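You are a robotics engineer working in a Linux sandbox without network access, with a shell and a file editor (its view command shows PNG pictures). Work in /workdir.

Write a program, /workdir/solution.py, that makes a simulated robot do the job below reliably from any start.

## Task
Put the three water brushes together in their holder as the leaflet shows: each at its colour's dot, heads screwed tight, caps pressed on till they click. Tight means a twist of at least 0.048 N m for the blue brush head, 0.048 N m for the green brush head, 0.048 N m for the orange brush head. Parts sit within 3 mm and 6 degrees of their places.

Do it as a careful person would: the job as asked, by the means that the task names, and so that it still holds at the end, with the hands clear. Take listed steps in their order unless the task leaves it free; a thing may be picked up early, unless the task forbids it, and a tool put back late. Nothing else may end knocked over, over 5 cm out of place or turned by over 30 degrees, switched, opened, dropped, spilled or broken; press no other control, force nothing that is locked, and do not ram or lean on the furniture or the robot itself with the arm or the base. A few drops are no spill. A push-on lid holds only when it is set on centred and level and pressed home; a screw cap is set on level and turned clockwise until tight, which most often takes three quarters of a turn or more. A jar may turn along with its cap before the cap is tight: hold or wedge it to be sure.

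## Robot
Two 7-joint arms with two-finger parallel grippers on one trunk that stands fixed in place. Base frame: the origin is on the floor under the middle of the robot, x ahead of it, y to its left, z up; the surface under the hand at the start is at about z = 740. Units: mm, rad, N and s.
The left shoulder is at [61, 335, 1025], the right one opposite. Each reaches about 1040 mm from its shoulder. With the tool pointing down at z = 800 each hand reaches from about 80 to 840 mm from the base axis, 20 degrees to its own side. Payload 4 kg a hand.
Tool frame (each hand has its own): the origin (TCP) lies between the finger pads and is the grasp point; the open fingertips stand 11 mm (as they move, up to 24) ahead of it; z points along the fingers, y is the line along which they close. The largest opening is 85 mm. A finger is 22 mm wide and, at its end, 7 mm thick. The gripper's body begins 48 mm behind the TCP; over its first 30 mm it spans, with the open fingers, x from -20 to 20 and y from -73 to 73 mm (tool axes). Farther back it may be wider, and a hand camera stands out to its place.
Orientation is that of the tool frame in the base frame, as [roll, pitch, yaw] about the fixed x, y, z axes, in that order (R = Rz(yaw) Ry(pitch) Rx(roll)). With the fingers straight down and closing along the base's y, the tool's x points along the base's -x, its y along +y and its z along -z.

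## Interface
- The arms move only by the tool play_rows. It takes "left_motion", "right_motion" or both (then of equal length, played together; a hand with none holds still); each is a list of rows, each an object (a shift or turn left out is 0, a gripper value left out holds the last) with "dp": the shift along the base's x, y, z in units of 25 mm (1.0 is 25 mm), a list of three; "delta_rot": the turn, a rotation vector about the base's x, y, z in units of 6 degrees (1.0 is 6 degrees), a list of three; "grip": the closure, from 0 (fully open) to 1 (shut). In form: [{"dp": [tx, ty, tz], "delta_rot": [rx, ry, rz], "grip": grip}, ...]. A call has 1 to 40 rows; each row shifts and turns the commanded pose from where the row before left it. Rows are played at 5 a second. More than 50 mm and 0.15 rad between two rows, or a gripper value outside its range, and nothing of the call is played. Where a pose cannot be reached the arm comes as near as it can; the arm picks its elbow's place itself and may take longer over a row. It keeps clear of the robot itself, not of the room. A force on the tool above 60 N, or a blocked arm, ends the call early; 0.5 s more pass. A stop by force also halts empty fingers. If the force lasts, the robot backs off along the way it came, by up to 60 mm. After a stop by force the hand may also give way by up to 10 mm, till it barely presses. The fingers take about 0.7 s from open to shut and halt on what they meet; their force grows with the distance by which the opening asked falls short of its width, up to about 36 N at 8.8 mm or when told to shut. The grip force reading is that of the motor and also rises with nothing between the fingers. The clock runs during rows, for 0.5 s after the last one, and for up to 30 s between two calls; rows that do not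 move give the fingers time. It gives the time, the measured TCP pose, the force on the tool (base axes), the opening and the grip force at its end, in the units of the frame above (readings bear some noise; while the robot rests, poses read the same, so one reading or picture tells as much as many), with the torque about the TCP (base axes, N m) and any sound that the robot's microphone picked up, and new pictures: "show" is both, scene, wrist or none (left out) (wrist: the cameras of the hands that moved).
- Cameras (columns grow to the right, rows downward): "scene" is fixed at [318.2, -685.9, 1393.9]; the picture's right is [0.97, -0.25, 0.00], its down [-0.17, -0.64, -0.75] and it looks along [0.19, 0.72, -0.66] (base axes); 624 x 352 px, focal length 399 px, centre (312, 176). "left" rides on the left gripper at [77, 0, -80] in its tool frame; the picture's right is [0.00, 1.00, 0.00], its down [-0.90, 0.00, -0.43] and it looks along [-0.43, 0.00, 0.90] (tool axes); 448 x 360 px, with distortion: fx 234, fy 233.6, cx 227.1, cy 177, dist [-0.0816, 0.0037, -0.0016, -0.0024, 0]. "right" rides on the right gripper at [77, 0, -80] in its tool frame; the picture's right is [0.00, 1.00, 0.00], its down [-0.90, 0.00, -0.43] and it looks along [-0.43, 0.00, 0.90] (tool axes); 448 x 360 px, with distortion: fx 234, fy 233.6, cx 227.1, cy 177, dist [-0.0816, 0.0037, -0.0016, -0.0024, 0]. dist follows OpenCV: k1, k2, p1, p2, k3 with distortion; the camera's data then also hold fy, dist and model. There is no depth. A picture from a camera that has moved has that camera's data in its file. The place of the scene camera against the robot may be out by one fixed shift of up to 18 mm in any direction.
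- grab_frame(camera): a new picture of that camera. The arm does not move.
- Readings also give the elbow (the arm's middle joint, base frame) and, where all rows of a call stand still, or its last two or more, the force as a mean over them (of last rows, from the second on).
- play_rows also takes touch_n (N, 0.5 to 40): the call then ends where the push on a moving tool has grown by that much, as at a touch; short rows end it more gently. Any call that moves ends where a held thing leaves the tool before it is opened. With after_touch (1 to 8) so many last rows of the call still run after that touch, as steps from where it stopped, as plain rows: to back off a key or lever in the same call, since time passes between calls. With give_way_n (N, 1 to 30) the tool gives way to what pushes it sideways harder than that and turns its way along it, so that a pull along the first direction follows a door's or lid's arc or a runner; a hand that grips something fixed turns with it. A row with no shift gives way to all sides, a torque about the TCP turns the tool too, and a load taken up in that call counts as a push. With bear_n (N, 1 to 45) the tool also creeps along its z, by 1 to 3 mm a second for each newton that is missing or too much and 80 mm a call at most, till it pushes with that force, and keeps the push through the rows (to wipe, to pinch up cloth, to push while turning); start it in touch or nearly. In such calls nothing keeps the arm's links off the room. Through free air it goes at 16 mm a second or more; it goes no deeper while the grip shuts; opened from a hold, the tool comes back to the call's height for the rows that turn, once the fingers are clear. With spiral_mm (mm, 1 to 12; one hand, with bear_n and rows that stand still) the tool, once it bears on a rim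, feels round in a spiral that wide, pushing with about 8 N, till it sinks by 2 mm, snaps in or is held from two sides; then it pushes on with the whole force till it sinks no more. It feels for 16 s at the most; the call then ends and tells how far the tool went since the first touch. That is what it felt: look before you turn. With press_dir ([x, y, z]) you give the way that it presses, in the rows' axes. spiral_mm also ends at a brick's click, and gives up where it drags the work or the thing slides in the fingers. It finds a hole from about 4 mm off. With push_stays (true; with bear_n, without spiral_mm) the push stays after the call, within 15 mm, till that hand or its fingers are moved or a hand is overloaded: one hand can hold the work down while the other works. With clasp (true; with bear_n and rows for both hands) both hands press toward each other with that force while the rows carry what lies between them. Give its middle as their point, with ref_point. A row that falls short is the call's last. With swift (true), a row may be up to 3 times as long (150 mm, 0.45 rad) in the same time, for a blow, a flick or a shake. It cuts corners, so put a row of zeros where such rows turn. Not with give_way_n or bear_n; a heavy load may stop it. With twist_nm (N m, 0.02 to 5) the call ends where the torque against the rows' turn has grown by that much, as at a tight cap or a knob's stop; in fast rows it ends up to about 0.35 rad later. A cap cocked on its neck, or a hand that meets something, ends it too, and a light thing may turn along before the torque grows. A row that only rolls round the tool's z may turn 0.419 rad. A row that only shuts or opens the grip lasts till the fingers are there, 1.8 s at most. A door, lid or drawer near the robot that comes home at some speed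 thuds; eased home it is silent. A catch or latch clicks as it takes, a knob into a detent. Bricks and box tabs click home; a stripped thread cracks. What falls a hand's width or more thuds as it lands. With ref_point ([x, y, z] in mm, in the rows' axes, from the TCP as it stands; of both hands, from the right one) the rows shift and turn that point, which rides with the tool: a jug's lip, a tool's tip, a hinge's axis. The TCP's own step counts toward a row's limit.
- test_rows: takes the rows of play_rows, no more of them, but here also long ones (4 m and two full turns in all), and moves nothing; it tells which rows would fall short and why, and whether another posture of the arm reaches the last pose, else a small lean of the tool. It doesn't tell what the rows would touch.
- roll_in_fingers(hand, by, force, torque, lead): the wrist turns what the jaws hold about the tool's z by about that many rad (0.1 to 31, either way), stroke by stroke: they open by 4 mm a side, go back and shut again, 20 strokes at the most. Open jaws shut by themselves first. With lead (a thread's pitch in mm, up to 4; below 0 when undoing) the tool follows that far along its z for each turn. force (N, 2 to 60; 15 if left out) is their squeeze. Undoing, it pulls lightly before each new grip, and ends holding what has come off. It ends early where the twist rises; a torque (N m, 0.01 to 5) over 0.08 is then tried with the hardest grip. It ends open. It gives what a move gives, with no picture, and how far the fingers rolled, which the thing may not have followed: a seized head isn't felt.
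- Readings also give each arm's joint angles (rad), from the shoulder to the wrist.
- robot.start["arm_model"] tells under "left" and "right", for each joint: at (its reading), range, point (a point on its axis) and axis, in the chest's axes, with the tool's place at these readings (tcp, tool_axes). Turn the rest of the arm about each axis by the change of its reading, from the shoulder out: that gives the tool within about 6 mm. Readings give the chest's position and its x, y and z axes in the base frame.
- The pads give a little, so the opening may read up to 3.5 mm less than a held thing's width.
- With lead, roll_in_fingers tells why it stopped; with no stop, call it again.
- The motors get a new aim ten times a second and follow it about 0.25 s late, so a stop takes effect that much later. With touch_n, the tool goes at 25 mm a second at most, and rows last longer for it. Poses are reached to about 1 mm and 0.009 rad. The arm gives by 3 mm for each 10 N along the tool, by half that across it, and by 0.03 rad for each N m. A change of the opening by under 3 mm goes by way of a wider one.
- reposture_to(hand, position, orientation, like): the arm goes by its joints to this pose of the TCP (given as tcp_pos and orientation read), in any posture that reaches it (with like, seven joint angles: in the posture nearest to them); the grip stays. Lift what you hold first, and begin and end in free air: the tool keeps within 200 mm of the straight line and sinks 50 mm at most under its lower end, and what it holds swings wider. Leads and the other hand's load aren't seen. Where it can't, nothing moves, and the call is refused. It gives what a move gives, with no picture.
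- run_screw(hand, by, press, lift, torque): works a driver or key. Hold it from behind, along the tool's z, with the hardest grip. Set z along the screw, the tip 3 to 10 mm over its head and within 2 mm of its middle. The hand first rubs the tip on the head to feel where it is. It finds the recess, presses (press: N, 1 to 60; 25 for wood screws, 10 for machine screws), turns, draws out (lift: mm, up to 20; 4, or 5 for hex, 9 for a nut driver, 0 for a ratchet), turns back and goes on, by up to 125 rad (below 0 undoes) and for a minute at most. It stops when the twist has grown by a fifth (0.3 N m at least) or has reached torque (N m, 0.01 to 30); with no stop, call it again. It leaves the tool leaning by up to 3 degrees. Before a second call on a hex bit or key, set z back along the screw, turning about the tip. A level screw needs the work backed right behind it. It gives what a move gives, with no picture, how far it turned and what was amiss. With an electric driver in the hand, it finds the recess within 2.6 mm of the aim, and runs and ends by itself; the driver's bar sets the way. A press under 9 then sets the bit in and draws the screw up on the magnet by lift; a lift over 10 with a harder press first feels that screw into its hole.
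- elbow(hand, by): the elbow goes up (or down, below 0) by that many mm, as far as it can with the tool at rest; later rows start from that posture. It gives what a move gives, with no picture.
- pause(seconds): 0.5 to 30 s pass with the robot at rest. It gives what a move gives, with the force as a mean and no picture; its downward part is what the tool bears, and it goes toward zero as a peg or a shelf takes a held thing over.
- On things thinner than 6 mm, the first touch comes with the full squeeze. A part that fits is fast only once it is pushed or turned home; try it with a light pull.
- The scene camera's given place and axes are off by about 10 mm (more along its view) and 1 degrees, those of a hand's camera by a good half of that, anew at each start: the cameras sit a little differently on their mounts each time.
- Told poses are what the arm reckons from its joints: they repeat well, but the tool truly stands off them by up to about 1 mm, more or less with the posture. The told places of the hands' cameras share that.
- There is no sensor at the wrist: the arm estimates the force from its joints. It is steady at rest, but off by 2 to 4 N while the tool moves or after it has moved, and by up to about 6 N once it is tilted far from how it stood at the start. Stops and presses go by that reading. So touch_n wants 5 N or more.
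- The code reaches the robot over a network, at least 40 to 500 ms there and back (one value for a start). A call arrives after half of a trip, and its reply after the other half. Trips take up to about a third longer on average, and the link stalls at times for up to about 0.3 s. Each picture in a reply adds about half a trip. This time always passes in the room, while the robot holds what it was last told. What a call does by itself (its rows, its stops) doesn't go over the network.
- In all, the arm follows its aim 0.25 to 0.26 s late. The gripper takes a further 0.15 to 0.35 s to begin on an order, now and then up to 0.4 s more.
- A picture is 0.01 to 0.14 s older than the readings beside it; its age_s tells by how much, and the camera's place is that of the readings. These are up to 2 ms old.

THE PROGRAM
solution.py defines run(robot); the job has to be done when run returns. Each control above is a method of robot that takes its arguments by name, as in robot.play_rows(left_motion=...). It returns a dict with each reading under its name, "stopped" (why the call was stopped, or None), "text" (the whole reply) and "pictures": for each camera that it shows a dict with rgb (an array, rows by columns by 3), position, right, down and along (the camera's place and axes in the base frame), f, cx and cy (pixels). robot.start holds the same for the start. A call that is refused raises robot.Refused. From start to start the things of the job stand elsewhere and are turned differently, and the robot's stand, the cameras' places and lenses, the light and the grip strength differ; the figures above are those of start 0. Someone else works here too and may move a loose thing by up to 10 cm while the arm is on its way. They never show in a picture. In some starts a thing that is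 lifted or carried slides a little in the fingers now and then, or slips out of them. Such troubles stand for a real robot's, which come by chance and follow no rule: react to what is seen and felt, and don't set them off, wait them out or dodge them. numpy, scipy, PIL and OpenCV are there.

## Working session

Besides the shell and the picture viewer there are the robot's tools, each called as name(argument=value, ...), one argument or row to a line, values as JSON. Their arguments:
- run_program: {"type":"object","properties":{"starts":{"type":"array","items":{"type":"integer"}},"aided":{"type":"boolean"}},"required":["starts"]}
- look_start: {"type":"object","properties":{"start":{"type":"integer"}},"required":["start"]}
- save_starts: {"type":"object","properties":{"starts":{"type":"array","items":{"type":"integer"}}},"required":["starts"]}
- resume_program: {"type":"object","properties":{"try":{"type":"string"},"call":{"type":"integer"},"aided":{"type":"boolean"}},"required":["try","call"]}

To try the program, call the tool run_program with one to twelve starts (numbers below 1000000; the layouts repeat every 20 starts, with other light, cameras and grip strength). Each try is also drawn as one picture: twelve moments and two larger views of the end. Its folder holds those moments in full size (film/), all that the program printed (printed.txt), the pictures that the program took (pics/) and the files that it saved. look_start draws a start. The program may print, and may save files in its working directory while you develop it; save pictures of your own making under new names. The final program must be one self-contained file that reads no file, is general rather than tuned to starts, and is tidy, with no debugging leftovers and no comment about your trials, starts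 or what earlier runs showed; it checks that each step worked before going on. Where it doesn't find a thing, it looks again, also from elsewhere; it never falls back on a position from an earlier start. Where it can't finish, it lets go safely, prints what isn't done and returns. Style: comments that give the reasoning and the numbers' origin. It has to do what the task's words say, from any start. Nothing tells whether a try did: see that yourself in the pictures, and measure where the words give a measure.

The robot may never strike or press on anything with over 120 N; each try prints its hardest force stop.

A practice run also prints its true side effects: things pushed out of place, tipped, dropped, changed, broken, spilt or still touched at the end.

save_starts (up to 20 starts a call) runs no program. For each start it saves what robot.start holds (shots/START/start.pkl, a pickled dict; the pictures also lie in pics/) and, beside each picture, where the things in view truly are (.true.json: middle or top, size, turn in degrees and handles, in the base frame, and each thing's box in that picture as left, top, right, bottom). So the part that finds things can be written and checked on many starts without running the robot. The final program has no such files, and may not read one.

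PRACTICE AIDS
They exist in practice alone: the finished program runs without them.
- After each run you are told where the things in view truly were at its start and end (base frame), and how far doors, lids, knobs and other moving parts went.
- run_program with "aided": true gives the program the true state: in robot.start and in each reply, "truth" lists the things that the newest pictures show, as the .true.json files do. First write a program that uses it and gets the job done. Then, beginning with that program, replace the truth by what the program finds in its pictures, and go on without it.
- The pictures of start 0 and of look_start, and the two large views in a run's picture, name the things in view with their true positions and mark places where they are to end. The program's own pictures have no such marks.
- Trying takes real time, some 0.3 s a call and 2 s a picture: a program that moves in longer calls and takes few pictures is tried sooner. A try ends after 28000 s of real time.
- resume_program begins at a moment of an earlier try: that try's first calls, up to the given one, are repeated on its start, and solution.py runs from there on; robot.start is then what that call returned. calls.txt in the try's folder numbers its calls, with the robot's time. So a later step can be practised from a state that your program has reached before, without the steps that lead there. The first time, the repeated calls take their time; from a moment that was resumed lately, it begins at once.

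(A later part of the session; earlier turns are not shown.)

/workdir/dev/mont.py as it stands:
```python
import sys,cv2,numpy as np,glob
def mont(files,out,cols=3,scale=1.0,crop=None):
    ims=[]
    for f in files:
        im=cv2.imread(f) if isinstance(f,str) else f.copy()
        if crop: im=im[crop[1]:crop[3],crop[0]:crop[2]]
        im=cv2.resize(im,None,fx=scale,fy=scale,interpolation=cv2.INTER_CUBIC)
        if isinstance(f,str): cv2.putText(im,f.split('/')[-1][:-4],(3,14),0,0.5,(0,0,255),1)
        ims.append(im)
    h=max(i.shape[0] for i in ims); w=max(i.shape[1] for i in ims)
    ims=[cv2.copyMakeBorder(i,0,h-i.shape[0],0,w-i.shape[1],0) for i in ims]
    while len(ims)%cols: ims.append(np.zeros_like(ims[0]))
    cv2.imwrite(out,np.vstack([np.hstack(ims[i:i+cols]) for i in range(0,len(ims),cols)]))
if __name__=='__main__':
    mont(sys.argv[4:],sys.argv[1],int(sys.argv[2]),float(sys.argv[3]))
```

```bash
cd /workdir && ls -la . src dev runs && cat src/10_head.py
```

```text
.:
total 40
drwxr-xr-x  8 agent agent 4096 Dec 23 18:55 .
drwxr-xr-x 22 root  root  4096 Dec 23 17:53 ..
drwxr-xr-x  2 agent agent 4096 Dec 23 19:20 dev
drwxr-xr-x  2 agent agent 4096 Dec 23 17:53 pics
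drwxr-xr-x 16 agent agent 4096 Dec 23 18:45 runs
drwxr-xr-x 22 agent agent 4096 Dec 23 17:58 shots
-rw-r--r--  1 agent agent 5867 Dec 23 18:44 solution.py
drwxr-xr-x  2 agent agent 4096 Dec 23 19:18 src
drwxr-xr-x  3 agent agent 4096 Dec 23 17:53 start0

dev:
total 76
drwxr-xr-x 2 agent agent 4096 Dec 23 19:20 .
drwxr-xr-x 8 agent agent 4096 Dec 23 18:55 ..
-rw-r--r-- 1 agent agent 3158 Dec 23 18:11 base.py
-rw-r--r-- 1 agent agent 4789 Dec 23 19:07 cal.pkl
-rw-r--r-- 1 agent agent 1105 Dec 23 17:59 e1.py
-rw-r--r-- 1 agent agent 1462 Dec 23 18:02 e2.py
-rw-r--r-- 1 agent agent 1330 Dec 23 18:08 e3.py
-rw-r--r-- 1 agent agent 1803 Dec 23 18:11 e4.py
-rw-r--r-- 1 agent agent 2463 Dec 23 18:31 e5.py
-rw-r--r-- 1 agent agent 2709 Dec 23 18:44 e6.py
-rw-r--r-- 1 agent agent 1874 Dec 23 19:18 lib.py
-rw-r--r-- 1 agent agent  812 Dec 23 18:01 mont.py
-rw-r--r-- 1 agent agent  431 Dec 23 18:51 pk.py
-rw-r--r-- 1 agent agent  963 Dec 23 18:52 seg0.py
-rw-r--r-- 1 agent agent 1169 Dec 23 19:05 t1.py
-rw-r--r-- 1 agent agent  838 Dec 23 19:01 t2.py
-rw-r--r-- 1 agent agent  778 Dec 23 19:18 t3.py
-rw-r--r-- 1 agent agent 2118 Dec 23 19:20 t4.py

runs:
total 64
drwxr-xr-x 16 agent agent 4096 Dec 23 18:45 .
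drwxr-xr-x  8 agent agent 4096 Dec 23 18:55 ..
drwxr-xr-x  4 agent agent 4096 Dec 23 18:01 002_start0
drwxr-xr-x  4 agent agent 4096 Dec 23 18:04 003_start0
drwxr-xr-x  4 agent agent 4096 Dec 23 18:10 004_start18
drwxr-xr-x  4 agent agent 4096 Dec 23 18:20 005_start18
drwxr-xr-x  4 agent agent 4096 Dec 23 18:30 006_start18
drwxr-xr-x  4 agent agent 4096 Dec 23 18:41 007_start18
drwxr-xr-x  4 agent agent 4096 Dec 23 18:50 008_start1
drwxr-xr-x  4 agent agent 4096 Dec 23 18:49 008_start10
drwxr-xr-x  4 agent agent 4096 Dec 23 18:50 008_start13
drwxr-xr-x  4 agent agent 4096 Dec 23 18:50 008_start14
drwxr-xr-x  4 agent agent 4096 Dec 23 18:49 008_start15
drwxr-xr-x  4 agent agent 4096 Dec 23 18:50 008_start17
drwxr-xr-x  4 agent agent 4096 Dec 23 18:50 008_start5
drwxr-xr-x  4 agent agent 4096 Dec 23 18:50 008_start7

src:
total 48
drwxr-xr-x 2 agent agent  4096 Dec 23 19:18 .
drwxr-xr-x 8 agent agent  4096 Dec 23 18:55 ..
-rw-r--r-- 1 agent agent  6333 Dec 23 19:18 10_head.py
-rw-r--r-- 1 agent agent 20470 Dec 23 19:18 20_vision.py
-rw-r--r-- 1 agent agent  9541 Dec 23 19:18 25_scene.py
"""Put three water brushes together in their holder, in the leaflet's order: barrels, heads, caps.

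Each hand first finds how its camera truly sits, by looking at the holder from several sides.
Parts are then found by fitting their outlines to the pictures, looked at again just before each
grip and each placing, and set home by touch. Whenever a check fails, the part is put down or
looked for anew and the step is planned afresh from what the cameras show.

Units are mm, degrees (unless named otherwise), N and s, in the robot's base frame.
"""
import itertools

import cv2
import numpy as np
from scipy.optimize import least_squares
from scipy.spatial.transform import Rotation

HANDS = ("left", "right")
KINDS = ("barrel", "head", "cap")
COLOURS = ("orange", "green", "blue")
UP = np.array([0.0, 0.0, 1.0])

# The set's measures, as pictures of it give them. The holder's frame has its origin in the
# middle of its top, y along the row of holes and the dots on the -x side.
TABLE_Z = 740.0          # from the robot's description; only a first guess
BOARD_THICK = 18.0
HOLDER_HIGH = 34.0
HOLDER_HALF = (28.0, 90.0)
SLOTS = (-60.0, 0.0, 60.0)
HOLE_HALF = (7.1, 8.6)
HOLE_DEEP = 26.0
DOT_X, DOT_R = -18.0, 5.5
BOARD_X, BOARD_Y = (-190.0, 140.0), (-380.0, 380.0)
PEGS = [(x, y) for x in (-70.0, 30.0) for y in (-170.0, -240.0, -310.0)]
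BRACKETS = [(x * i, y * j) for x, y in ((33.0, 80.0), (33.0, 95.0), (18.0, 95.0))
            for i in (-1, 1) for j in (-1, 1)]
PEG_HIGH = 16.0          # the brackets that hold the holder's corners are as high

# Each part as convex pieces, each piece as rings of (height over the foot, radius). The last
# piece of a barrel (its neck) and of a head (its bristles) is white, not coloured.
SHAPE = {
    "barrel": [[(0, 6.5), (2, 8), (88, 8), (90, 7)], [(90, 4.4), (99, 4.4)]],
    "head": [[(0, 7.5), (18, 7.5)], [(18, 5.2), (24, 5.2), (36, 2.6)], [(36, 2.6), (42, 2.6), (52, 0.3)]],
    "cap": [[(0, 7), (41, 7), (42, 6)]],
}
COLOURED = {"barrel": 1, "head": 2, "cap": 1}            # how many of the pieces are coloured
MIDDLE = {"barrel": 45.0, "head": 14.0, "cap": 21.0}     # of the coloured pieces, over the foot
LENGTH = {"barrel": 99.0, "head": 52.0, "cap": 42.0}
WIDTH = {"barrel": 16.0, "head": 15.0, "cap": 14.0}
LYING_AXIS = {"barrel": 6.5, "head": 7.5, "cap": 7.0}    # height of the axis when it lies
# A finished part's foot over the holder's top: each sits on the shoulder of the one below.
SEAT = {"barrel": -HOLE_DEEP, "head": -HOLE_DEEP + 90.0, "cap": -HOLE_DEEP + 90.0 + 18.0}


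class Trouble(Exception):
    """A step did not come out as planned, so the job has to look again."""


def unit(v):
    return v / np.maximum(np.linalg.norm(v, axis=-1, keepdims=True), 1e-9)


def turn(rotvec):
    return Rotation.from_rotvec(rotvec).as_matrix()


def about_y(deg):
    c, s = np.cos(np.radians(deg)), np.sin(np.radians(deg))
    return np.array([[c, 0.0, s], [0.0, 1.0, 0.0], [-s, 0.0, c]])


def about_z(deg):
    c, s = np.cos(np.radians(deg)), np.sin(np.radians(deg))
    return np.array([[c, -s, 0.0], [s, c, 0.0], [0.0, 0.0, 1.0]])


def heading(v):
    return float(np.degrees(np.arctan2(v[1], v[0])))


def wrap(deg):
    return (deg + 180.0) % 360.0 - 180.0


def angle_between(a, b):
    return float(np.degrees(np.arccos(np.clip(unit(a) @ unit(b), -1.0, 1.0))))


class Pose:
    """A frame: origin p and axes R (as columns). For a part, p is its foot and z its axis."""

    def __init__(self, p, R=None):
        self.p = np.array(p, float)
        self.R = np.eye(3) if R is None else np.array(R, float)

    @property
    def axis(self):
        return self.R[:, 2]

    @property
    def lean(self):
        return angle_between(self.axis, UP)

    def at(self, local):
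        return np.asarray(local, float) @ self.R.T + self.p

    def along(self, heights):
        """Points on the z axis."""
        return self.p + np.multiply.outer(np.asarray(heights, float), self.axis)

    def local(self, points):
        return (np.asarray(points, float) - self.p) @ self.R

    def __mul__(self, other):
        return Pose(self.at(other.p), self.R @ other.R)

    def inverse(self):
        return Pose(-self.R.T @ self.p, self.R.T)

    def shifted(self, by):
        return Pose(self.p + by, self.R)

    def raised(self, by):
        return self.shifted(by * UP)

    def nudged(self, step, pivot=(0.0, 0.0, 0.0)):
        """Shifted by step[:3] and turned by step[3:] (rad) about a pivot, all in its own axes."""
        rot = turn(step[3:])
        return self * Pose(step[:3] + pivot - rot @ pivot, rot)


# ---------------------------------------------------------------------------- the gripper

DOWN = np.diag([-1.0, 1.0, -1.0])
FULL_OPENING = 85.0
FINGERTIP = 24.0         # ahead of the TCP, with the fingers nearly shut
PAD_HALF = 11.0


def tool_pose(p, yaw, tilt=0.0):
    """The fingers always close level. A tilt above 0 lifts the camera's side of the hand."""
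    return Pose(p, about_z(yaw) @ about_y(tilt) @ DOWN)


def yaw_and_tilt(tool):
    yaw = heading(tool.R[:, 1]) - 90.0
    x, _, z = about_z(-yaw) @ tool.axis
    return yaw, float(np.degrees(np.arctan2(-x, -z)))


def gripper_boxes(opening):
    """The hand as boxes (low and high corner) in the tool's frame; the first eight are fingers.

    The tips draw back on an arc as they open, to 11 mm at the full opening.
    """
    half, tip = opening / 2, FINGERTIP - (opening - 12.0) ** 2 / 410.0
    finger = ((PAD_HALF, 8, tip - 16, tip), (14, 17, -14, tip - 16), (20, 28, -32, -14),
              (20, min(41, 73 - half), -48, -32))
    boxes = [np.sort([(-x, side * half, back), (x, side * (half + thick), front)], axis=0)
             for x, thick, back, front in finger for side in (-1, 1)]
    return np.array(boxes + [((-20, -73, -78), (20, 73, -48)),          # knuckles and palm
                             ((-45, -45, -350), (45, 45, -78)),         # body and wrist
                             ((40, -17, -130), (103, 17, -70)),         # camera on its stalk
                             ((30, -47, -178), (80, 47, -140)),         # housing above it
                             ((-60, -18, -130), (-40, 18, -80))], float)  # plug opposite


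def box_corners(boxes):
    pick = np.array(list(itertools.product((0, 1), repeat=3)))
    return boxes[:, pick, np.arange(3)]
```

```bash
cd /workdir && cat src/20_vision.py
```

```text
# ---------------------------------------------------------------------------- pictures

WOOD_CHROMA = np.array([0.08, -0.14])   # log(R/G), log(B/G) of the board under white light
DARK_FLOOR = 4.0                        # grey levels added, so that noise in black has no hue


def ramp(x, low, high):
    return np.clip((x - low) / (high - low), 0.0, 1.0)


class Lens:
    """What is learnt about one camera: its true seat on its mount, and its colour cast."""

    def __init__(self):
        self.seat = np.zeros(6)
        self.cast = np.zeros(2)


class View:
    """One picture with its camera, and for each part colour a map (0..1) of where it shows."""

    def __init__(self, picture, lens, tool, opening):
        self.lens, self.tool, self.opening = lens, tool, opening
        self.rgb = np.asarray(picture["rgb"], np.float32)
        axes = np.array([picture[k] for k in ("right", "down", "along")], float).T
        self.told = Pose(picture["position"], Rotation.from_matrix(axes).as_matrix())
        self.focal = np.array([picture["f"], picture.get("fy", picture["f"])], float)
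        self.centre = np.array([picture["cx"], picture["cy"]], float)
        self.dist = np.array(picture.get("dist", np.zeros(5)), float)
        self.size = np.array(self.rgb.shape[1::-1])
        self.paint()

    def paint(self):
        log = np.log(cv2.GaussianBlur(self.rgb, (0, 0), 0.7) + DARK_FLOOR)
        r = log[..., 0] - log[..., 1] - float(self.lens.cast[0])
        b = log[..., 2] - log[..., 1] - float(self.lens.cast[1])
        self.red, self.blue, self.light = r, b, log.mean(axis=2)
        # In (r, b) the plastics lie near: green (-0.7, -0.5), blue (-0.5, 0.55), orange
        # (0.6, -0.9); gloss draws them toward (0, 0). The brown holder has the hue of orange
        # but is darker and paler, so the darker a pixel, the purer it must be to count.
        brown = np.interp(log[..., 0], [3.0, 4.0, 5.0, 5.4], [1.55, 1.05, 0.85, 0.6])
        self.maps = {
            "green": ramp(-r, 0.08, 0.36) * ramp(-b, -0.1, 0.05),
            "blue": ramp(b - r, 0.15, 0.55) * ramp(b + 0.4 * r, 0.0, 0.12),
            "orange": ramp(r - b - brown, -0.18, 0.18) * ramp(r, 0.12, 0.25),
        }

    @property
    def camera(self):
        return self.told.nudged(self.lens.seat)

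    def pixels(self, seen):
        """Pixels of points given in the camera's own frame (OpenCV's lens model)."""
        xy = seen[..., :2] / np.maximum(seen[..., 2:], 1.0)
        xy = xy / np.maximum(1.0, np.linalg.norm(xy, axis=-1, keepdims=True) / 1.9)
        x, y = xy[..., 0], xy[..., 1]
        k1, k2, p1, p2, k3 = self.dist
        rr = x * x + y * y
        radial = 1 + rr * (k1 + rr * (k2 + rr * k3))
        u = x * radial + 2 * p1 * x * y + p2 * (rr + 2 * x * x)
        v = y * radial + 2 * p2 * x * y + p1 * (rr + 2 * y * y)
        return np.stack([u, v], axis=-1) * self.focal + self.centre

    def project(self, points):
        return self.pixels(self.camera.local(points))

    def rays(self, px):
        px = np.asarray(px, float)
        seen = np.concatenate([(px - self.centre) / self.focal, np.ones(px.shape[:-1] + (1,))], -1)
        for _ in range(12):
            seen[..., :2] += (px - self.pixels(seen)) / self.focal
        return seen @ self.camera.R.T

    def on_level(self, px, z):
        """Where the pixels' rays meet the level z."""
        origin, rays = self.camera.p, self.rays(px)
        return origin + rays * ((z - origin[2]) / np.minimum(rays[..., 2:], -0.02))

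    def inside(self, px, margin=0.0):
        return np.all((px >= margin) & (px <= self.size - 1 - margin), axis=-1)

    def sample(self, image, px):
        grid = np.asarray(px, np.float32).reshape(len(px), -1, 2)
        out = cv2.remap(image, grid, None, cv2.INTER_LINEAR, borderMode=cv2.BORDER_REPLICATE)
        return out.reshape(np.shape(px)[:-1] + image.shape[2:])

    def blobs(self, colour, least):
        count, labels, stats, _ = cv2.connectedComponentsWithStats(
            (self.maps[colour] > 0.5).astype(np.uint8))
        return [np.argwhere(labels == i)[:, ::-1].astype(float)
                for i in range(1, count) if stats[i, cv2.CC_STAT_AREA] >= least]

    def edges(self, image, px, normals, reach, least):
        """Along each outward normal, the place where `image` steps down by `least` or more.

        The step is found in `image`; its place is then refined to a part of a pixel by seeing
        how the colours on its two sides mix.
        """
        t = np.arange(-reach - 2.0, reach + 2.01, 0.5)
        profile = self.sample(image, px[:, None] + t[:, None] * normals[:, None])
        step = (profile[:, :-8] + profile[:, 2:-6] - profile[:, 6:-2] - profile[:, 8:]) / 2
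        t = t[4:-4]
        best = np.argmax(step * (1 - 0.4 * np.abs(t) / reach), axis=1)
        good = step[np.arange(len(px)), best] > least
        offset, t = t[best], np.arange(-2.5, 2.51, 0.5)
        for _ in range(2):
            rgb = self.sample(self.rgb, px[:, None] + (offset[:, None] + t)[..., None] * normals[:, None])
            outer = rgb[:, -2:].mean(axis=1, keepdims=True)
            span = rgb[:, :2].mean(axis=1, keepdims=True) - outer
            share = ((rgb[:, 2:-2] - outer) * span).sum(-1) / ((span * span).sum(-1) + 1.0)
            offset = offset + 0.5 * np.clip(share, 0.0, 1.0).sum(axis=1) - 1.75
        found = px + offset[:, None] * normals
        return found, good & self.inside(found, 3.0)


def learn_cast(view, holder):
    """Take the camera's colour cast from the bare board round the holder."""
    spots = [(x, y, -HOLDER_HIGH) for x in (-150, -120, -90, -60, 60, 90, 120) for y in range(-140, 141, 10)]
    px = view.project(holder.at(spots))
    px = px[view.inside(px)]
    light, top = view.sample(view.light, px), view.sample(view.rgb, px).max(axis=1)
    px = px[(light > np.median(light) - 0.3) & (top < 245)]       # neither fingers nor burnt out
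    if len(px) > 10:
        chroma = np.array([np.median(view.sample(m, px)) for m in (view.red, view.blue)])
        view.lens.cast = np.clip(view.lens.cast + chroma - WOOD_CHROMA, -0.25, 0.25)
        view.paint()


def settle(residuals, start, spread, scale=0.5):
    """Robust least squares; `spread` is how far each unknown is expected to be from zero.

    Neighbouring edge points err alike, so each is counted as being good to 1.5 px only.
    """
    spread = np.asarray(spread, float)

    def cost(x):
        miss = residuals(x * spread)
        miss = np.sign(miss) * scale * np.sqrt(np.log1p((miss / scale) ** 2))     # Cauchy's loss
        return np.concatenate([miss / 1.5, x])
    return least_squares(cost, np.asarray(start, float) / spread, max_nfev=12).x * spread


# ---------------------------------------------------------------------------- the holder

RING_POINTS = 24


def holder_guesses(view, top_z):
    """Poses (with each colour's slot) that the blue and the green dot in the picture allow."""
    def dots(colour):
        spots = [view.on_level(blob, top_z) for blob in view.blobs(colour, 4)]
        return [s.mean(axis=0) for s in spots if np.ptp(s, axis=0).max() < 4 * DOT_R]

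    for blue, green, order in itertools.product(dots("blue"), dots("green"), itertools.permutations(SLOTS)):
        slot = dict(zip(COLOURS, order))
        apart = slot["blue"] - slot["green"]
        if abs(np.linalg.norm(blue - green) / abs(apart) - 1) < 0.2:
            rot = about_z(heading((blue - green) / apart) - 90)
            pose = Pose((blue + green) / 2 - rot @ [DOT_X, (slot["blue"] + slot["green"]) / 2, 0], rot)
            if view.sample(view.red, view.project(pose.at([(DOT_X, slot["orange"], 0)])))[0] > 0.15:
                yield pose, slot


def spot_holder(view, top_z, filled=()):
    """The holder's pose, slots and edge points in a picture, or None.

    The leaflet shows dots too, so a guess counts only if the dots and holes all have their
    edges where the holder's measures put them.
    """
    best, best_share = None, 0.5
    for guess, slot in holder_guesses(view, top_z):
        pose, evidence, shares = fit_holder(view, guess, slot, filled, (5, 5, 10, 0.015, 0.015, 0.05))
        share = np.sort(shares)[:2 + 2 * len(filled)].mean()
        if share > best_share:
            best, best_share = (pose, slot, evidence), share
    return best


def holder_edges(view, holder, slot, filled, reach):
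    """Points on the dots, the empty holes and the top's rim, and where the picture has them.

    Each point also gets a number: 0 to 2 for the dots, 3 to 5 for the holes, 6 for the rim.
    """
    ring = np.radians(np.arange(0, 360, 360 / RING_POINTS))
    ring = np.stack([np.cos(ring), np.sin(ring), 0 * ring], axis=1)

    def sides(half, middle, count):
        for i, sign in itertools.product((0, 1), (-1, 1)):
            out = sign * np.eye(3)[i]
            along = np.linspace(-0.7, 0.7, count)[:, None] * half[1 - i] * np.eye(3)[1 - i]
            yield middle + out * half[i] + along, np.tile(out, (count, 1))

    groups = []
    for i, (colour, y) in enumerate(slot.items()):
        image = view.light + view.red if colour == "orange" else view.maps[colour]
        groups.append((i, image, [DOT_X, y, 0] + DOT_R * ring, ring))
        if colour not in filled:
            groups += [(3 + i, -view.light, *side)
                       for side in sides(HOLE_HALF, np.array([0, y, 0]), RING_POINTS // 4)]
    eye = holder.local(view.camera.p)
    for points, out in sides(HOLDER_HALF, np.zeros(3), 20):
        if (eye - points[0]) @ out[0] < -5:          # only a far rim stands against the board
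            groups.append((6, -view.light, points, out))
    found = []
    for number, image, points, out in groups:
        px = view.project(holder.at(points))
        tangent = view.project(holder.at(points + 0.1 * np.cross(UP, out))) - px
        normals = unit(tangent[:, ::-1] * [1, -1])
        normals *= np.sign(((view.project(holder.at(points + 0.1 * out)) - px) * normals).sum(1))[:, None]
        edge, good = view.edges(image, px, normals, reach, 0.22)
        found.append((points[good], normals[good], edge[good], np.full(good.sum(), number)))
    return [np.concatenate(column) for column in zip(*found)]


def fit_holder(view, holder, slot, filled=(), spread=(3, 3, 0.3, 0.001, 0.001, 0.03)):
    """Refine the holder's pose in one view.

    Gives the pose, the edge points that agree with it, and their share on each dot and hole.
    """
    step, camera = np.zeros(6), view.camera
    for reach in (6, 3, 2):
        points, normals, edge, number = holder_edges(view, holder.nudged(step), slot, filled, reach)

        def miss(x):
            return ((view.pixels(camera.local(holder.nudged(x).at(points))) - edge) * normals).sum(1)
        step = settle(miss, step, spread, scale=reach / 4)
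    agree = np.abs(miss(step)) < 1.0
    shares = np.bincount(number[agree], minlength=7)[:6] / RING_POINTS
    return holder.nudged(step), (points[agree], normals[agree], edge[agree]), shares


def calibrate(views, evidence, holder):
    """Find the camera's seat and the holder's pose from views with the wrist turned about.

    The description puts a hand's camera about 6 mm and 0.6 degrees off its given place. Each
    view also gets a small shift of its own, since the arm stands up to 1 mm off what it tells.
    """
    lens = views[0].lens

    def miss(x):
        pose = holder.nudged(np.r_[x[6:9], 0, 0, x[9]])
        return np.concatenate([
            ((view.pixels(view.told.nudged(x[:6]).local(pose.at(points) + shift)) - edge) * normals).sum(1)
            for view, (points, normals, edge), shift in zip(views, evidence, x[10:].reshape(-1, 3))])
    spread = np.r_[[5.0] * 3, [0.012] * 3, [20.0] * 3, 0.1, [0.25] * 3 * len(views)]
    x = np.r_[lens.seat, np.zeros(len(spread) - 6)]
    for scale in (30.0, 0.5):
        x = settle(miss, x, spread, scale)
    lens.seat = x[:6]
    return holder.nudged(np.r_[x[6:9], 0, 0, x[9]]), float(np.abs(x[10:]).max())


# ---------------------------------------------------------------------------- the parts

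def piece_points(kind):
    """The corners of each convex piece. A barrel is 13 x 16 in section, flat along its x."""
    a = np.radians(np.arange(0, 360, 11.25))
    circle = np.stack([np.cos(a), np.sin(a)], axis=1)
    flattened = np.sign(circle) * np.abs(circle) ** 0.8 * [13 / 16, 1]
    return [np.vstack([np.c_[r * (flattened if (kind, i) == ("barrel", 0) else circle), np.full(len(a), z)]
                       for z, r in rings]) for i, rings in enumerate(SHAPE[kind])]


PIECES = {kind: piece_points(kind) for kind in KINDS}


class Part:
    def __init__(self, kind, colour):
        self.kind, self.colour, self.name = kind, colour, f"{colour} {kind}"
        self.pose = None         # None while its place is not known
        self.last_seen = None
        self.done = False

    def lose(self):
        if self.pose is not None:
            self.last_seen = self.pose.p
        self.pose, self.done = None, False


def outline(view, kind, pose):
    """Points (in the part's frame) on the rim of its coloured image, their pixels and normals."""
    seen_as = view.camera.inverse() * pose
    hulls = []
    for corners in PIECES[kind]:
        seen = seen_as.at(corners)
        if seen[:, 2].min() < 15:
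            return np.zeros((0, 3)), np.zeros((0, 2)), np.zeros((0, 2))
        flat = seen[:, :2] / seen[:, 2:] * view.focal          # before the lens bends lines
        order = cv2.convexHull(flat.astype(np.float32), returnPoints=False).ravel()
        side = np.roll(flat[order], -1, axis=0) - flat[order]
        hulls.append((corners[order], flat[order], unit(side[:, ::-1] * [1, -1]), side))
    found = []
    for i, (corners, flat, normals, side) in enumerate(hulls[:COLOURED[kind]]):
        ends = np.r_[0, np.cumsum(np.linalg.norm(side, axis=1))]
        s = np.linspace(0, ends[-1], int(np.clip(ends[-1] / 2, 12, 200)), endpoint=False)
        j = np.searchsorted(ends, s, side="right") - 1
        share = ((s - ends[j]) / np.maximum(ends[j + 1] - ends[j], 1e-9))[:, None]
        at = flat[j] + share * side[j]
        free = np.ones(len(s), bool)
        for k, (_, other, other_normals, _) in enumerate(hulls):
            if k != i:
                free &= ((at[:, None] - other) * other_normals).sum(-1).max(axis=1) > 1.0
        points = corners[j] + share * (np.roll(corners, -1, axis=0)[j] - corners[j])
        found.append((points[free], normals[j][free]))
    points, normals = (np.vstack(column) for column in zip(*found))
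    return points, view.pixels(seen_as.at(points)), normals


class Sight:
    """What one picture can tell about one part, leaving out where other things hide it."""

    def __init__(self, scene, view, part):
        self.scene, self.view, self.part = scene, view, part
        self.map = view.maps[part.colour]
        self.hidden = np.zeros(self.map.shape, np.uint8)
        shapes = list(view.tool.at(box_corners(gripper_boxes(view.opening)[:8])))
        shapes += [other.pose.at(corners) for other in scene.parts
                   if other is not part and other.pose is not None for corners in PIECES[other.kind]]
        for corners in shapes:
            seen = view.camera.local(corners)
            if seen[:, 2].min() > 15:
                cv2.fillConvexPoly(self.hidden, cv2.convexHull(np.int32(view.pixels(seen).round())), 1)
        self.hidden = cv2.dilate(self.hidden, np.ones((3, 3), np.uint8))

    def shows(self, points):
        seen = self.view.camera.local(points)
        px = self.view.pixels(seen)
        free = self.view.inside(px, 3) & (seen[:, 2] > 15)
        column, row = np.int32(px[free].round()).T
        free[free] = self.hidden[row, column] == 0
        return free & ~self.scene.behind_wood(self.view.camera.p, points)

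    def rim(self, pose):
        points, px, normals = outline(self.view, self.part.kind, pose)
        keep = self.shows(pose.at(points))
        return points[keep], px[keep], normals[keep]

    def colour_at(self, px):
        return np.minimum(1.0, 1.4 * self.view.sample(self.map, px))

    def has(self, pose):
        """Whether the part's colour is where `pose` puts it; None if that place does not show."""
        points = pose.along(np.linspace(0.4, 1.6, 7) * MIDDLE[self.part.kind])
        points = points[self.shows(points)]
        if len(points) < 5:
            return None
        return bool(self.colour_at(self.view.project(points)).mean() > 0.3)

    def foot_offset(self, pose):
        """How far (px) the part's foot shows beyond where `pose` puts it; None if it doesn't."""
        _, px, normals = self.rim(pose)
        foot, further = self.view.project(pose.along([0.0, -5.0]))
        at_foot = normals @ unit(further - foot) > 0.8
        if at_foot.sum() < 3:
            return None
        px, normals = px[at_foot], normals[at_foot]
        edge, good = self.view.edges(self.map, px, normals, 5, 0.25)
        return float(np.median(((edge - px) * normals).sum(1)[good])) if good.mean() > 0.5 else None


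def match(sights, pose, slack=0.0):
    """The share of the outline that has the part's colour just inside and not just outside.

    Ten points that count for nothing keep a glimpse from scoring as well as a full view.
    """
    total, count = 0.0, 10
    for sight in sights:
        _, px, normals = sight.rim(pose)
        if len(px):
            inner = np.maximum(*(sight.colour_at(px - (d + slack) * normals) for d in (1.0, 2.0)))
            total += (inner - sight.view.sample(sight.map, px + (2.0 + slack) * normals)).clip(0).sum()
            count += len(px)
    return total / count


def fit_part(sights, pose, spread, reaches=(7, 3, 2)):
    """Refine a part's pose on its outline; `spread` is per shift and turn in its own frame.

    Blur and shading make a part look a little fatter or thinner, which is fitted along.
    """
    pivot = np.array([0, 0, MIDDLE[sights[0].part.kind]])
    x = np.zeros(7)
    for reach in reaches:
        evidence = []
        for sight in sights:
            points, px, normals = sight.rim(pose.nudged(x[:6], pivot))
            if len(points):
                edge, good = sight.view.edges(sight.map, px, normals, reach, 0.3)
                evidence.append((sight.view, points[good], normals[good], edge[good]))
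        if sum(len(e[1]) for e in evidence) < 8:
            break

        def miss(x):
            moved = pose.nudged(x[:6], pivot)
            return np.concatenate([((view.project(moved.at(points)) - edge) * normals).sum(1) + x[6]
                                   for view, points, normals, edge in evidence])
        x = settle(miss, x, np.r_[spread, 0.3], scale=reach / 4)
    return pose.nudged(x[:6], pivot)


def end_for_end(kind, pose):
    return pose * Pose([0, 0, 2 * MIDDLE[kind]], np.diag([1.0, -1.0, -1.0]))


def neck_sign(sights, pose):
    """Above 0 if the barrel's white neck is at the end where `pose` has it.

    White is bluer and brighter than the wood or the table beside it.
    """
    votes = 0.0
    for sight, sign in itertools.product(sights, (1, -1)):
        end = pose if sign > 0 else end_for_end("barrel", pose)
        neck = end.along([94.0, 96.0])
        aside = 9.0 * unit(np.cross(end.axis, neck[0] - sight.view.camera.p))
        points = np.vstack([neck, neck + aside, neck - aside])
        if sight.shows(points).all():
            view, px = sight.view, sight.view.project(points)
            white = 3 * view.sample(view.blue - view.red, px) + view.sample(view.light, px)
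            white -= 3 * np.abs(view.sample(view.blue, px)).clip(0.2)
            votes += sign * np.clip(white[:2].mean() - white[2:].mean(), 0.0, 0.5)
    return votes


def mouth_sign(sights, pose):
    """Above 0 if the cap's open end is at the foot of `pose`; 0 if neither end shows.

    The mouth is over three times as dark as the cap's side; the closed end is not.
    """
    darkness = {}
    for sight, sign in itertools.product(sights, (1, -1)):
        end = pose if sign > 0 else end_for_end("cap", pose)
        points, view = end.along([0.0, 14.0, 21.0, 28.0]), sight.view
        if angle_between(-end.axis, view.camera.p - end.p) < 68 and sight.shows(points).all():
            light = view.sample(view.light, view.project(points))
            darkness.setdefault(sign, []).append(np.median(light[1:]) - light[0])
    return sum(sign * (np.median(values) - 1.0) for sign, values in darkness.items())
```

```bash
cd /workdir && cat src/25_scene.py && cat dev/lib.py dev/pk.py dev/t3.py dev/t4.py
```

```text
# ---------------------------------------------------------------------------- the scene

SURE = 0.7      # outline match that tells a part; a head taken for a cap gets about half
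# How far a fit may shift (mm) and turn (rad) a part, in the part's own axes.
STANDING_SPREAD = (6.0, 6.0, 0.05, 0.001, 0.001, 1e-4)
LYING_SPREAD = (0.05, 6.0, 6.0, 0.2, 0.001, 1e-4)
FREE_SPREAD = (10.0, 10.0, 10.0, 0.4, 0.4, 1e-4)


def lying(middle, yaw, kind):
    """A lying part whose coloured middle is at `middle`; its x points down."""
    axes = about_z(yaw) @ about_y(90)
    return Pose(middle - MIDDLE[kind] * axes[:, 2], axes)


def beads(kind, pose):
    """A part as a row of balls, each as (x, y, z, radius)."""
    heights = np.linspace(4.0, LENGTH[kind] - 4.0, int(LENGTH[kind] / 8))
    rings = np.vstack(SHAPE[kind])
    return np.c_[pose.along(heights), np.interp(heights, rings[:, 0], rings[:, 1]) + 0.5]


def rim_points(xs, ys, z):
    x, y = (np.arange(low, high + 1, 6.0) for low, high in (xs, ys))
    return ([(a, b, z, 0.0) for a in x for b in ys] + [(a, b, z, 0.0) for a in xs for b in y])


# Edges and small things that a box of the hand could meet between its corners. The edges count
# from 4 mm down, because fingertips may pass close over them.
FIXED_BEADS = np.array(
    rim_points(BOARD_X, BOARD_Y, -HOLDER_HIGH - 4.0)
    + rim_points(*((-half, half) for half in HOLDER_HALF), -4.0)
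    + [(x, y, z - HOLDER_HIGH, 5.0) for x, y in PEGS + BRACKETS for z in (4.0, PEG_HIGH - 4.0)])


class Scene:
    """Where the holder and the parts are believed to be, and what the hands must keep clear of."""

    def __init__(self):
        self.holder = self.slot = None
        self.parts = [Part(kind, colour) for kind in KINDS for colour in COLOURS]

    def part(self, kind, colour):
        return self.parts[KINDS.index(kind) * len(COLOURS) + COLOURS.index(colour)]

    def seat(self, kind, colour):
        return self.holder * Pose([0.0, self.slot[colour], SEAT[kind]])

    def filled(self):
        return [colour for colour in COLOURS if self.part("barrel", colour).done]

    def move_holder(self, pose):
        """Take a new pose for the holder, level; what is mounted goes with it."""
        pose = Pose(pose.p, about_z(heading(pose.R[:, 0])))
        for part in self.parts:
            if part.done:
                part.pose = pose * self.holder.inverse() * part.pose
        self.holder = pose

    def level(self, points):
        """The height of the table, the board or the holder under each point."""
        x, y, _ = np.moveaxis(self.holder.local(points), -1, 0)
        board = (x > BOARD_X[0]) & (x < BOARD_X[1]) & (y > BOARD_Y[0]) & (y < BOARD_Y[1])
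        holder = (np.abs(x) < HOLDER_HALF[0]) & (np.abs(y) < HOLDER_HALF[1])
        return self.holder.p[2] - HOLDER_HIGH * ~holder - BOARD_THICK * ~board

    def ground(self, points):
        """The same, with a slope over what stands behind the board and a wall at the table's end.

        The baskets begin 10 mm behind the board, with rims a little above the holder's top; the
        leaflet leans back from 60 mm behind it, up to 215 mm above the holder's top.
        """
        x, y, _ = np.moveaxis(self.holder.local(points), -1, 0)
        back = x - BOARD_X[1]
        slope = np.maximum(13.0 + 0.6 * (back - 10.0), -52.0 + 2.2 * (back - 50.0)).clip(max=225.0)
        over = np.where(y > 600.0, 1000.0, np.where(back > 10.0, slope, -1000.0))
        return np.maximum(self.level(points), self.holder.p[2] + over)

    def behind_wood(self, eye, points):
        """Which points the holder or the board hides from the eye."""
        start, ray = self.holder.local(eye), (points - eye) @ self.holder.R + 1e-9
        hidden = np.zeros(len(points), bool)
        for low, high in (((-HOLDER_HALF[0], -HOLDER_HALF[1], -60), (*HOLDER_HALF, 0.0)),
                          ((BOARD_X[0], BOARD_Y[0], -60), (BOARD_X[1], BOARD_Y[1], -HOLDER_HIGH))):
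            near, far = np.sort([(low - start) / ray, (high - start) / ray], axis=0)
            enters = near.max(axis=1)
            # Up to 3 mm of wood in the way is put down to error, so that feet still show.
            hidden |= (enters < far.min(axis=1)) & ((1 - enters) * np.linalg.norm(ray, axis=1) > 3.0)
        return hidden

    def obstacles(self, skip):
        fixed = np.c_[self.holder.at(FIXED_BEADS[:, :3]), FIXED_BEADS[:, 3]]
        return np.vstack([fixed] + [beads(part.kind, part.pose) for part in self.parts
                                    if part is not skip and part.pose is not None])

    def hand_gaps(self, tools, opening, skip=None):
        """The hand's least gap to things, and its least height over the ground, at these poses."""
        boxes, balls = gripper_boxes(opening), self.obstacles(skip)
        corners = box_corners(boxes).reshape(-1, 3)
        gap = height = 100.0
        for tool in tools:
            points = tool.at(corners)
            height = min(height, (points[:, 2] - self.ground(points)).min())
            near = balls[np.all((balls[:, :3] > points.min(0) - 40) & (balls[:, :3] < points.max(0) + 40), 1)]
            if len(near):
                local = tool.local(near[:, :3])[:, None]
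                outside = np.maximum(boxes[:, 0] - local, local - boxes[:, 1]).clip(0)
                gap = min(gap, (np.linalg.norm(outside, axis=2).min(axis=1) - near[:, 3]).min())
        return gap, height

    def part_gaps(self, part, poses):
        """The same for a part at these poses."""
        own = np.vstack([beads(part.kind, pose) for pose in poses])
        balls = self.obstacles(part)
        gaps = np.linalg.norm(own[:, None, :3] - balls[:, :3], axis=2) - own[:, 3:] - balls[:, 3]
        return gaps.min(), (own[:, 2] - own[:, 3] - self.ground(own[:, :3])).min()

    def rested(self, kind, pose):
        """The pose set down exactly, if it nearly stands or lies on a level; else as it is."""
        middle = pose.along(MIDDLE[kind])
        if pose.lean < 4 and abs(pose.p[2] - self.level(pose.p)) < 3:
            return Pose([*pose.p[:2], self.level(pose.p)], about_z(heading(pose.R[:, 0])))
        height = self.level(middle) + LYING_AXIS[kind]
        if abs(pose.lean - 90) < 4 and abs(middle[2] - height) < 3:
            return lying(np.r_[middle[:2], height], heading(pose.axis), kind)
        return pose

    def refit(self, part, sights, pose):
        """The pose fitted with its height and lean kept, which one picture is enough for."""
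        pose = self.rested(part.kind, pose)
        return fit_part(sights, pose, STANDING_SPREAD if pose.lean < 45 else LYING_SPREAD)

    def guesses(self, part, sights):
        """Poses, standing or lying on each level, that would make a blob of the part's colour."""
        kind, top = part.kind, self.holder.p[2]
        for sight in sights:
            view = sight.view
            for blob in view.blobs(part.colour, 30):
                blob = blob[sight.hidden[np.int32(blob[:, 1]), np.int32(blob[:, 0])] == 0]
                if len(blob) < 30:
                    continue
                for level in (top - HOLDER_HIGH - BOARD_THICK, top - HOLDER_HIGH, top):
                    foot = view.on_level(blob[::2], level + MIDDLE[kind]).mean(axis=0) - MIDDLE[kind] * UP
                    spots = view.on_level(blob[::2], level + LYING_AXIS[kind])
                    middle = spots.mean(axis=0)
                    yaw = heading(np.linalg.eigh(np.cov(spots[:, :2].T))[1][:, 1])
                    if self.may_rest(foot, level):
                        yield Pose(foot, self.holder.R)
                    if self.may_rest(middle, level):
                        yield lying(middle, yaw, kind)
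                        if kind == "head":
                            yield lying(middle, yaw + 180, kind)
        for colour in COLOURS if kind == "barrel" else [part.colour]:
            yield self.seat(kind, colour)

    def may_rest(self, point, level):
        """Whether that level is at hand there, on the part of the table that is not built over."""
        x, y, _ = self.holder.local(point)
        around = point + 4.0 * np.array([(1, 1, 0), (1, -1, 0), (-1, 1, 0), (-1, -1, 0)])
        return -230 < x < 205 and abs(y) < 650 and np.any(np.abs(self.level(around) - level) < 1)

    def search(self, part, views):
        """Look for a part anywhere in the pictures; gives its best pose and how well it matches."""
        sights = [Sight(self, view, part) for view in views]
        ranked = sorted(self.guesses(part, sights), key=lambda pose: -match(sights, pose, slack=1.0))
        fits, tried = [], []
        for guess in ranked:
            if len(tried) < 4 and not any(
                    np.linalg.norm(guess.p - t.p) < 5 and angle_between(guess.axis, t.axis) < 15 for t in tried):
                tried.append(guess)
                fits.append(self.refit(part, sights, guess))
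        pose = max(fits, key=lambda fit: match(sights, fit))
        if match(sights, pose) < SURE + 0.1 and len(views) > 1:     # it may lean on something
            free = max((fit_part(sights, fit, FREE_SPREAD, (12, 7, 3, 2)) for fit in fits[:3]),
                       key=lambda fit: match(sights, fit))
            if match(sights, free) > match(sights, pose) + 0.1 and free.p[2] > self.level(free.p) - 4:
                pose = free
        if pose.lean > 45 and {"barrel": neck_sign, "cap": mouth_sign}.get(part.kind, lambda *_: 0)(sights, pose) < 0:
            pose = end_for_end(part.kind, pose)
        return pose, match(sights, pose)
import sys,glob,time; sys.path.insert(0,'/workdir/dev')
from pk import *
for f in sorted(glob.glob('/workdir/src/[1-2]*.py')): exec(compile(open(f).read(),f,'exec'))
np.set_printoptions(suppress=True,precision=2,linewidth=200)
def mk(p,lens):
    v=View(p,lens,Pose(p["tcp"],p["R"]) if "tcp" in p else None,p.get("width",0)); v.p=p; return v
def calib(ps,verbose=False):
    lens=Lens(); vs=[]; ev=[]; first=None
    for p in ps:
        v=mk(p,lens); g=spot_holder(v,792)
        if g is None: 
            if verbose: print('no holder',p['file'])
            continue
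        if first is None: learn_cast(v,g[0]); first=g=spot_holder(v,792)
        vs.append(v); ev.append(g[2])
    H,w=calibrate(vs,ev,Pose(first[0].p,about_z(heading(first[0].R[:,0]))))
    return lens,H,first[1],w,vs,ev
def draw(v,items,sc=3,box=None):
    im=cv2.resize(np.ascontiguousarray(v.rgb[:,:,::-1]).astype(np.uint8),None,fx=sc,fy=sc,interpolation=cv2.INTER_CUBIC)
    for px,c in items:
        for q in px: cv2.circle(im,tuple(np.round((q+.5)*sc-.5).astype(int).clip(-9999,9999).tolist()),0 if sc<4 else 1,c,-1)
    if box is not None:
        x0,y0,x1,y1=[int(max(0,b*sc)) for b in box]; im=im[y0:y1,x0:x1]
    return im
def true_pose(t,kind):
    c=np.array(t['centre'],float); ft=t['foot_top_z']
    if t['tilt']<20:
        return Pose([c[0],c[1],ft[0]],about_z(t['yaw']+90))
    R=about_z(t['yaw']+90)@about_y(90)
    return Pose(np.r_[c[:2],(ft[0]+ft[1])/2]-R[:,2]*LENGTH[kind]/2,R)
def lens_of(s,cam):
    c=pickle.load(open('/workdir/dev/cal.pkl','rb'))[s,cam]; l=Lens(); l.seat,l.cast=c[0],c[1]; return l,Pose(c[2],c[3])
def crop(v,kind,P,sc=6,pad=6,extra=[]):
    allp=outline(v,kind,P)[1]; px=v.project(P.at(np.vstack(PIECES[kind])))
    tip=v.project(P.at([[0,0,LENGTH[kind]]]))
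    return draw(v,[(allp,(255,0,255)),(tip,(0,0,255))]+extra,sc,np.r_[px.min(0)-pad,px.max(0)+pad])
import pickle,glob,cv2,numpy as np,sys
sys.path.insert(0,'/workdir/dev')
from mont import mont
def load(pat): 
    out=[]
    for f in sorted(glob.glob(pat)):
        p=pickle.load(open(f,'rb')); p['file']=f
        t=p.get('truth'); 
        if t is not None: p['T']={x['name']:x for x in (t if isinstance(t,list) else t['things'])}
        out.append(p)
    return out
def bgr(p): return np.ascontiguousarray(p['rgb'][:,:,::-1])
exec(open('/workdir/dev/lib.py').read())
for s in (13,14,1,5,7,10,15,17):
    sc=Scene(); vs=[]
    for cam in('left','right'):
        lens,H=lens_of(s,cam); vs+=[mk(p,lens) for p in load(f'runs/008_start{s}/p*sur_{cam}.pkl')]
    sc.holder=H; sc.slot=dict(zip(COLOURS,SLOTS)); T={}
    for v in vs: T.update(v.p['T'])
    t0=time.time(); out=[]
    for part in sc.parts:
        pose,m=sc.search(part,vs)
        t=T.get(f'{part.colour} brush {part.kind}')
        if m>SURE: part.pose=pose
        if t is None: out.append(f'{part.name} unseen {m:.2f}'); continue
        P=true_pose(t,part.kind); e=np.linalg.norm(pose.p-P.p)
        out.append(f'{m:.2f}/{e:.1f}'+('' if e<4 and m>SURE else f' !!{part.name} lean {pose.lean:.0f}'))
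    print(s,*out,round(time.time()-t0,1))
exec(open('/workdir/dev/lib.py').read())
def index(v,c): return {'blue':v.blue-v.red,'green':-1.2*v.red-0.3*v.blue,'orange':0.7*(v.red-v.blue)}[c]
def variants(x,Q):
    _,px,n=x.rim(Q); v=x.view; I=index(v,x.part.colour); o=[]
    if len(px)<3: return [0]*4
    M=lambda d: v.sample(x.map,px+d*n); J=lambda d: v.sample(I,px+d*n)
    o.append((np.minimum(1,1.4*np.maximum(M(-1),M(-2)))-M(2)).clip(0).mean())
    o.append((ramp(np.maximum(J(-1),J(-2))-J(2.5),0.05,0.25)*(1-M(2))).mean())
    o.append((ramp(J(-1.5)-J(2.5),0.05,0.2)*(1-M(1.5))).mean())
    o.append((ramp(J(-1)-J(2),0.03,0.15)*(1-M(1.5))).mean())
    return o
rows=[]
for s in (13,14,1,5,7,10,15,17):
    sc=Scene(); lens,H=lens_of(s,'right'); sc.holder=H; sc.slot=dict(zip(COLOURS,SLOTS))
    ps=[p for p in load(f'runs/008_start{s}/p*.pkl') if p['cam']=='right' and p['name'] in('sur_right','hover','cal_right')]
    for p in ps[::2]:
        v=mk(p,lens)
        for part in sc.parts[3:]:
            t=p['T'].get(f'{part.colour} brush {part.kind}')
            if t is None or t['tilt']>5: continue
            P=true_pose(t,part.kind); x=Sight(sc,v,part)
            if len(x.rim(P)[0])<0.85*len(outline(v,part.kind,P)[0]) or len(x.rim(P)[0])<10: continue
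            Q=sc.refit(part,[x],P); oth=sc.part('cap' if part.kind=='head' else 'head',part.colour); y=Sight(sc,v,oth)
            W=sc.refit(oth,[y],Pose(v.on_level(v.project(P.along(MIDDLE[part.kind])),P.p[2]+MIDDLE[oth.kind])-MIDDLE[oth.kind]*UP))
            d=v.camera.p-P.along(20)
            rows.append([angle_between(d,UP),np.linalg.norm(d),part.kind=='head']+variants(x,Q)+variants(y,W)+[np.linalg.norm((Q.p-P.p)[:2]-(H.p[:2]-np.round(H.p[:2]/5)*5))])
R=np.array(rows,float)
for a0,a1 in((0,20),(20,32),(32,45),(45,90)):
  for d0,d1 in((0,230),(230,600)):
    m=(R[:,0]>=a0)&(R[:,0]<a1)&(R[:,1]>=d0)&(R[:,1]<d1)
    if m.sum()<3: continue
    print(a0,d0,m.sum(),'err',np.percentile(R[m,-1],[50,95]),*[f'| t {np.percentile(R[m,3+i],5):.2f} {np.median(R[m,3+i]):.2f} w {np.median(R[m,7+i]):.2f} {np.percentile(R[m,7+i],95):.2f} bad {(R[m,7+i]>=R[m,3+i]).sum()}' for i in range(4)])
```

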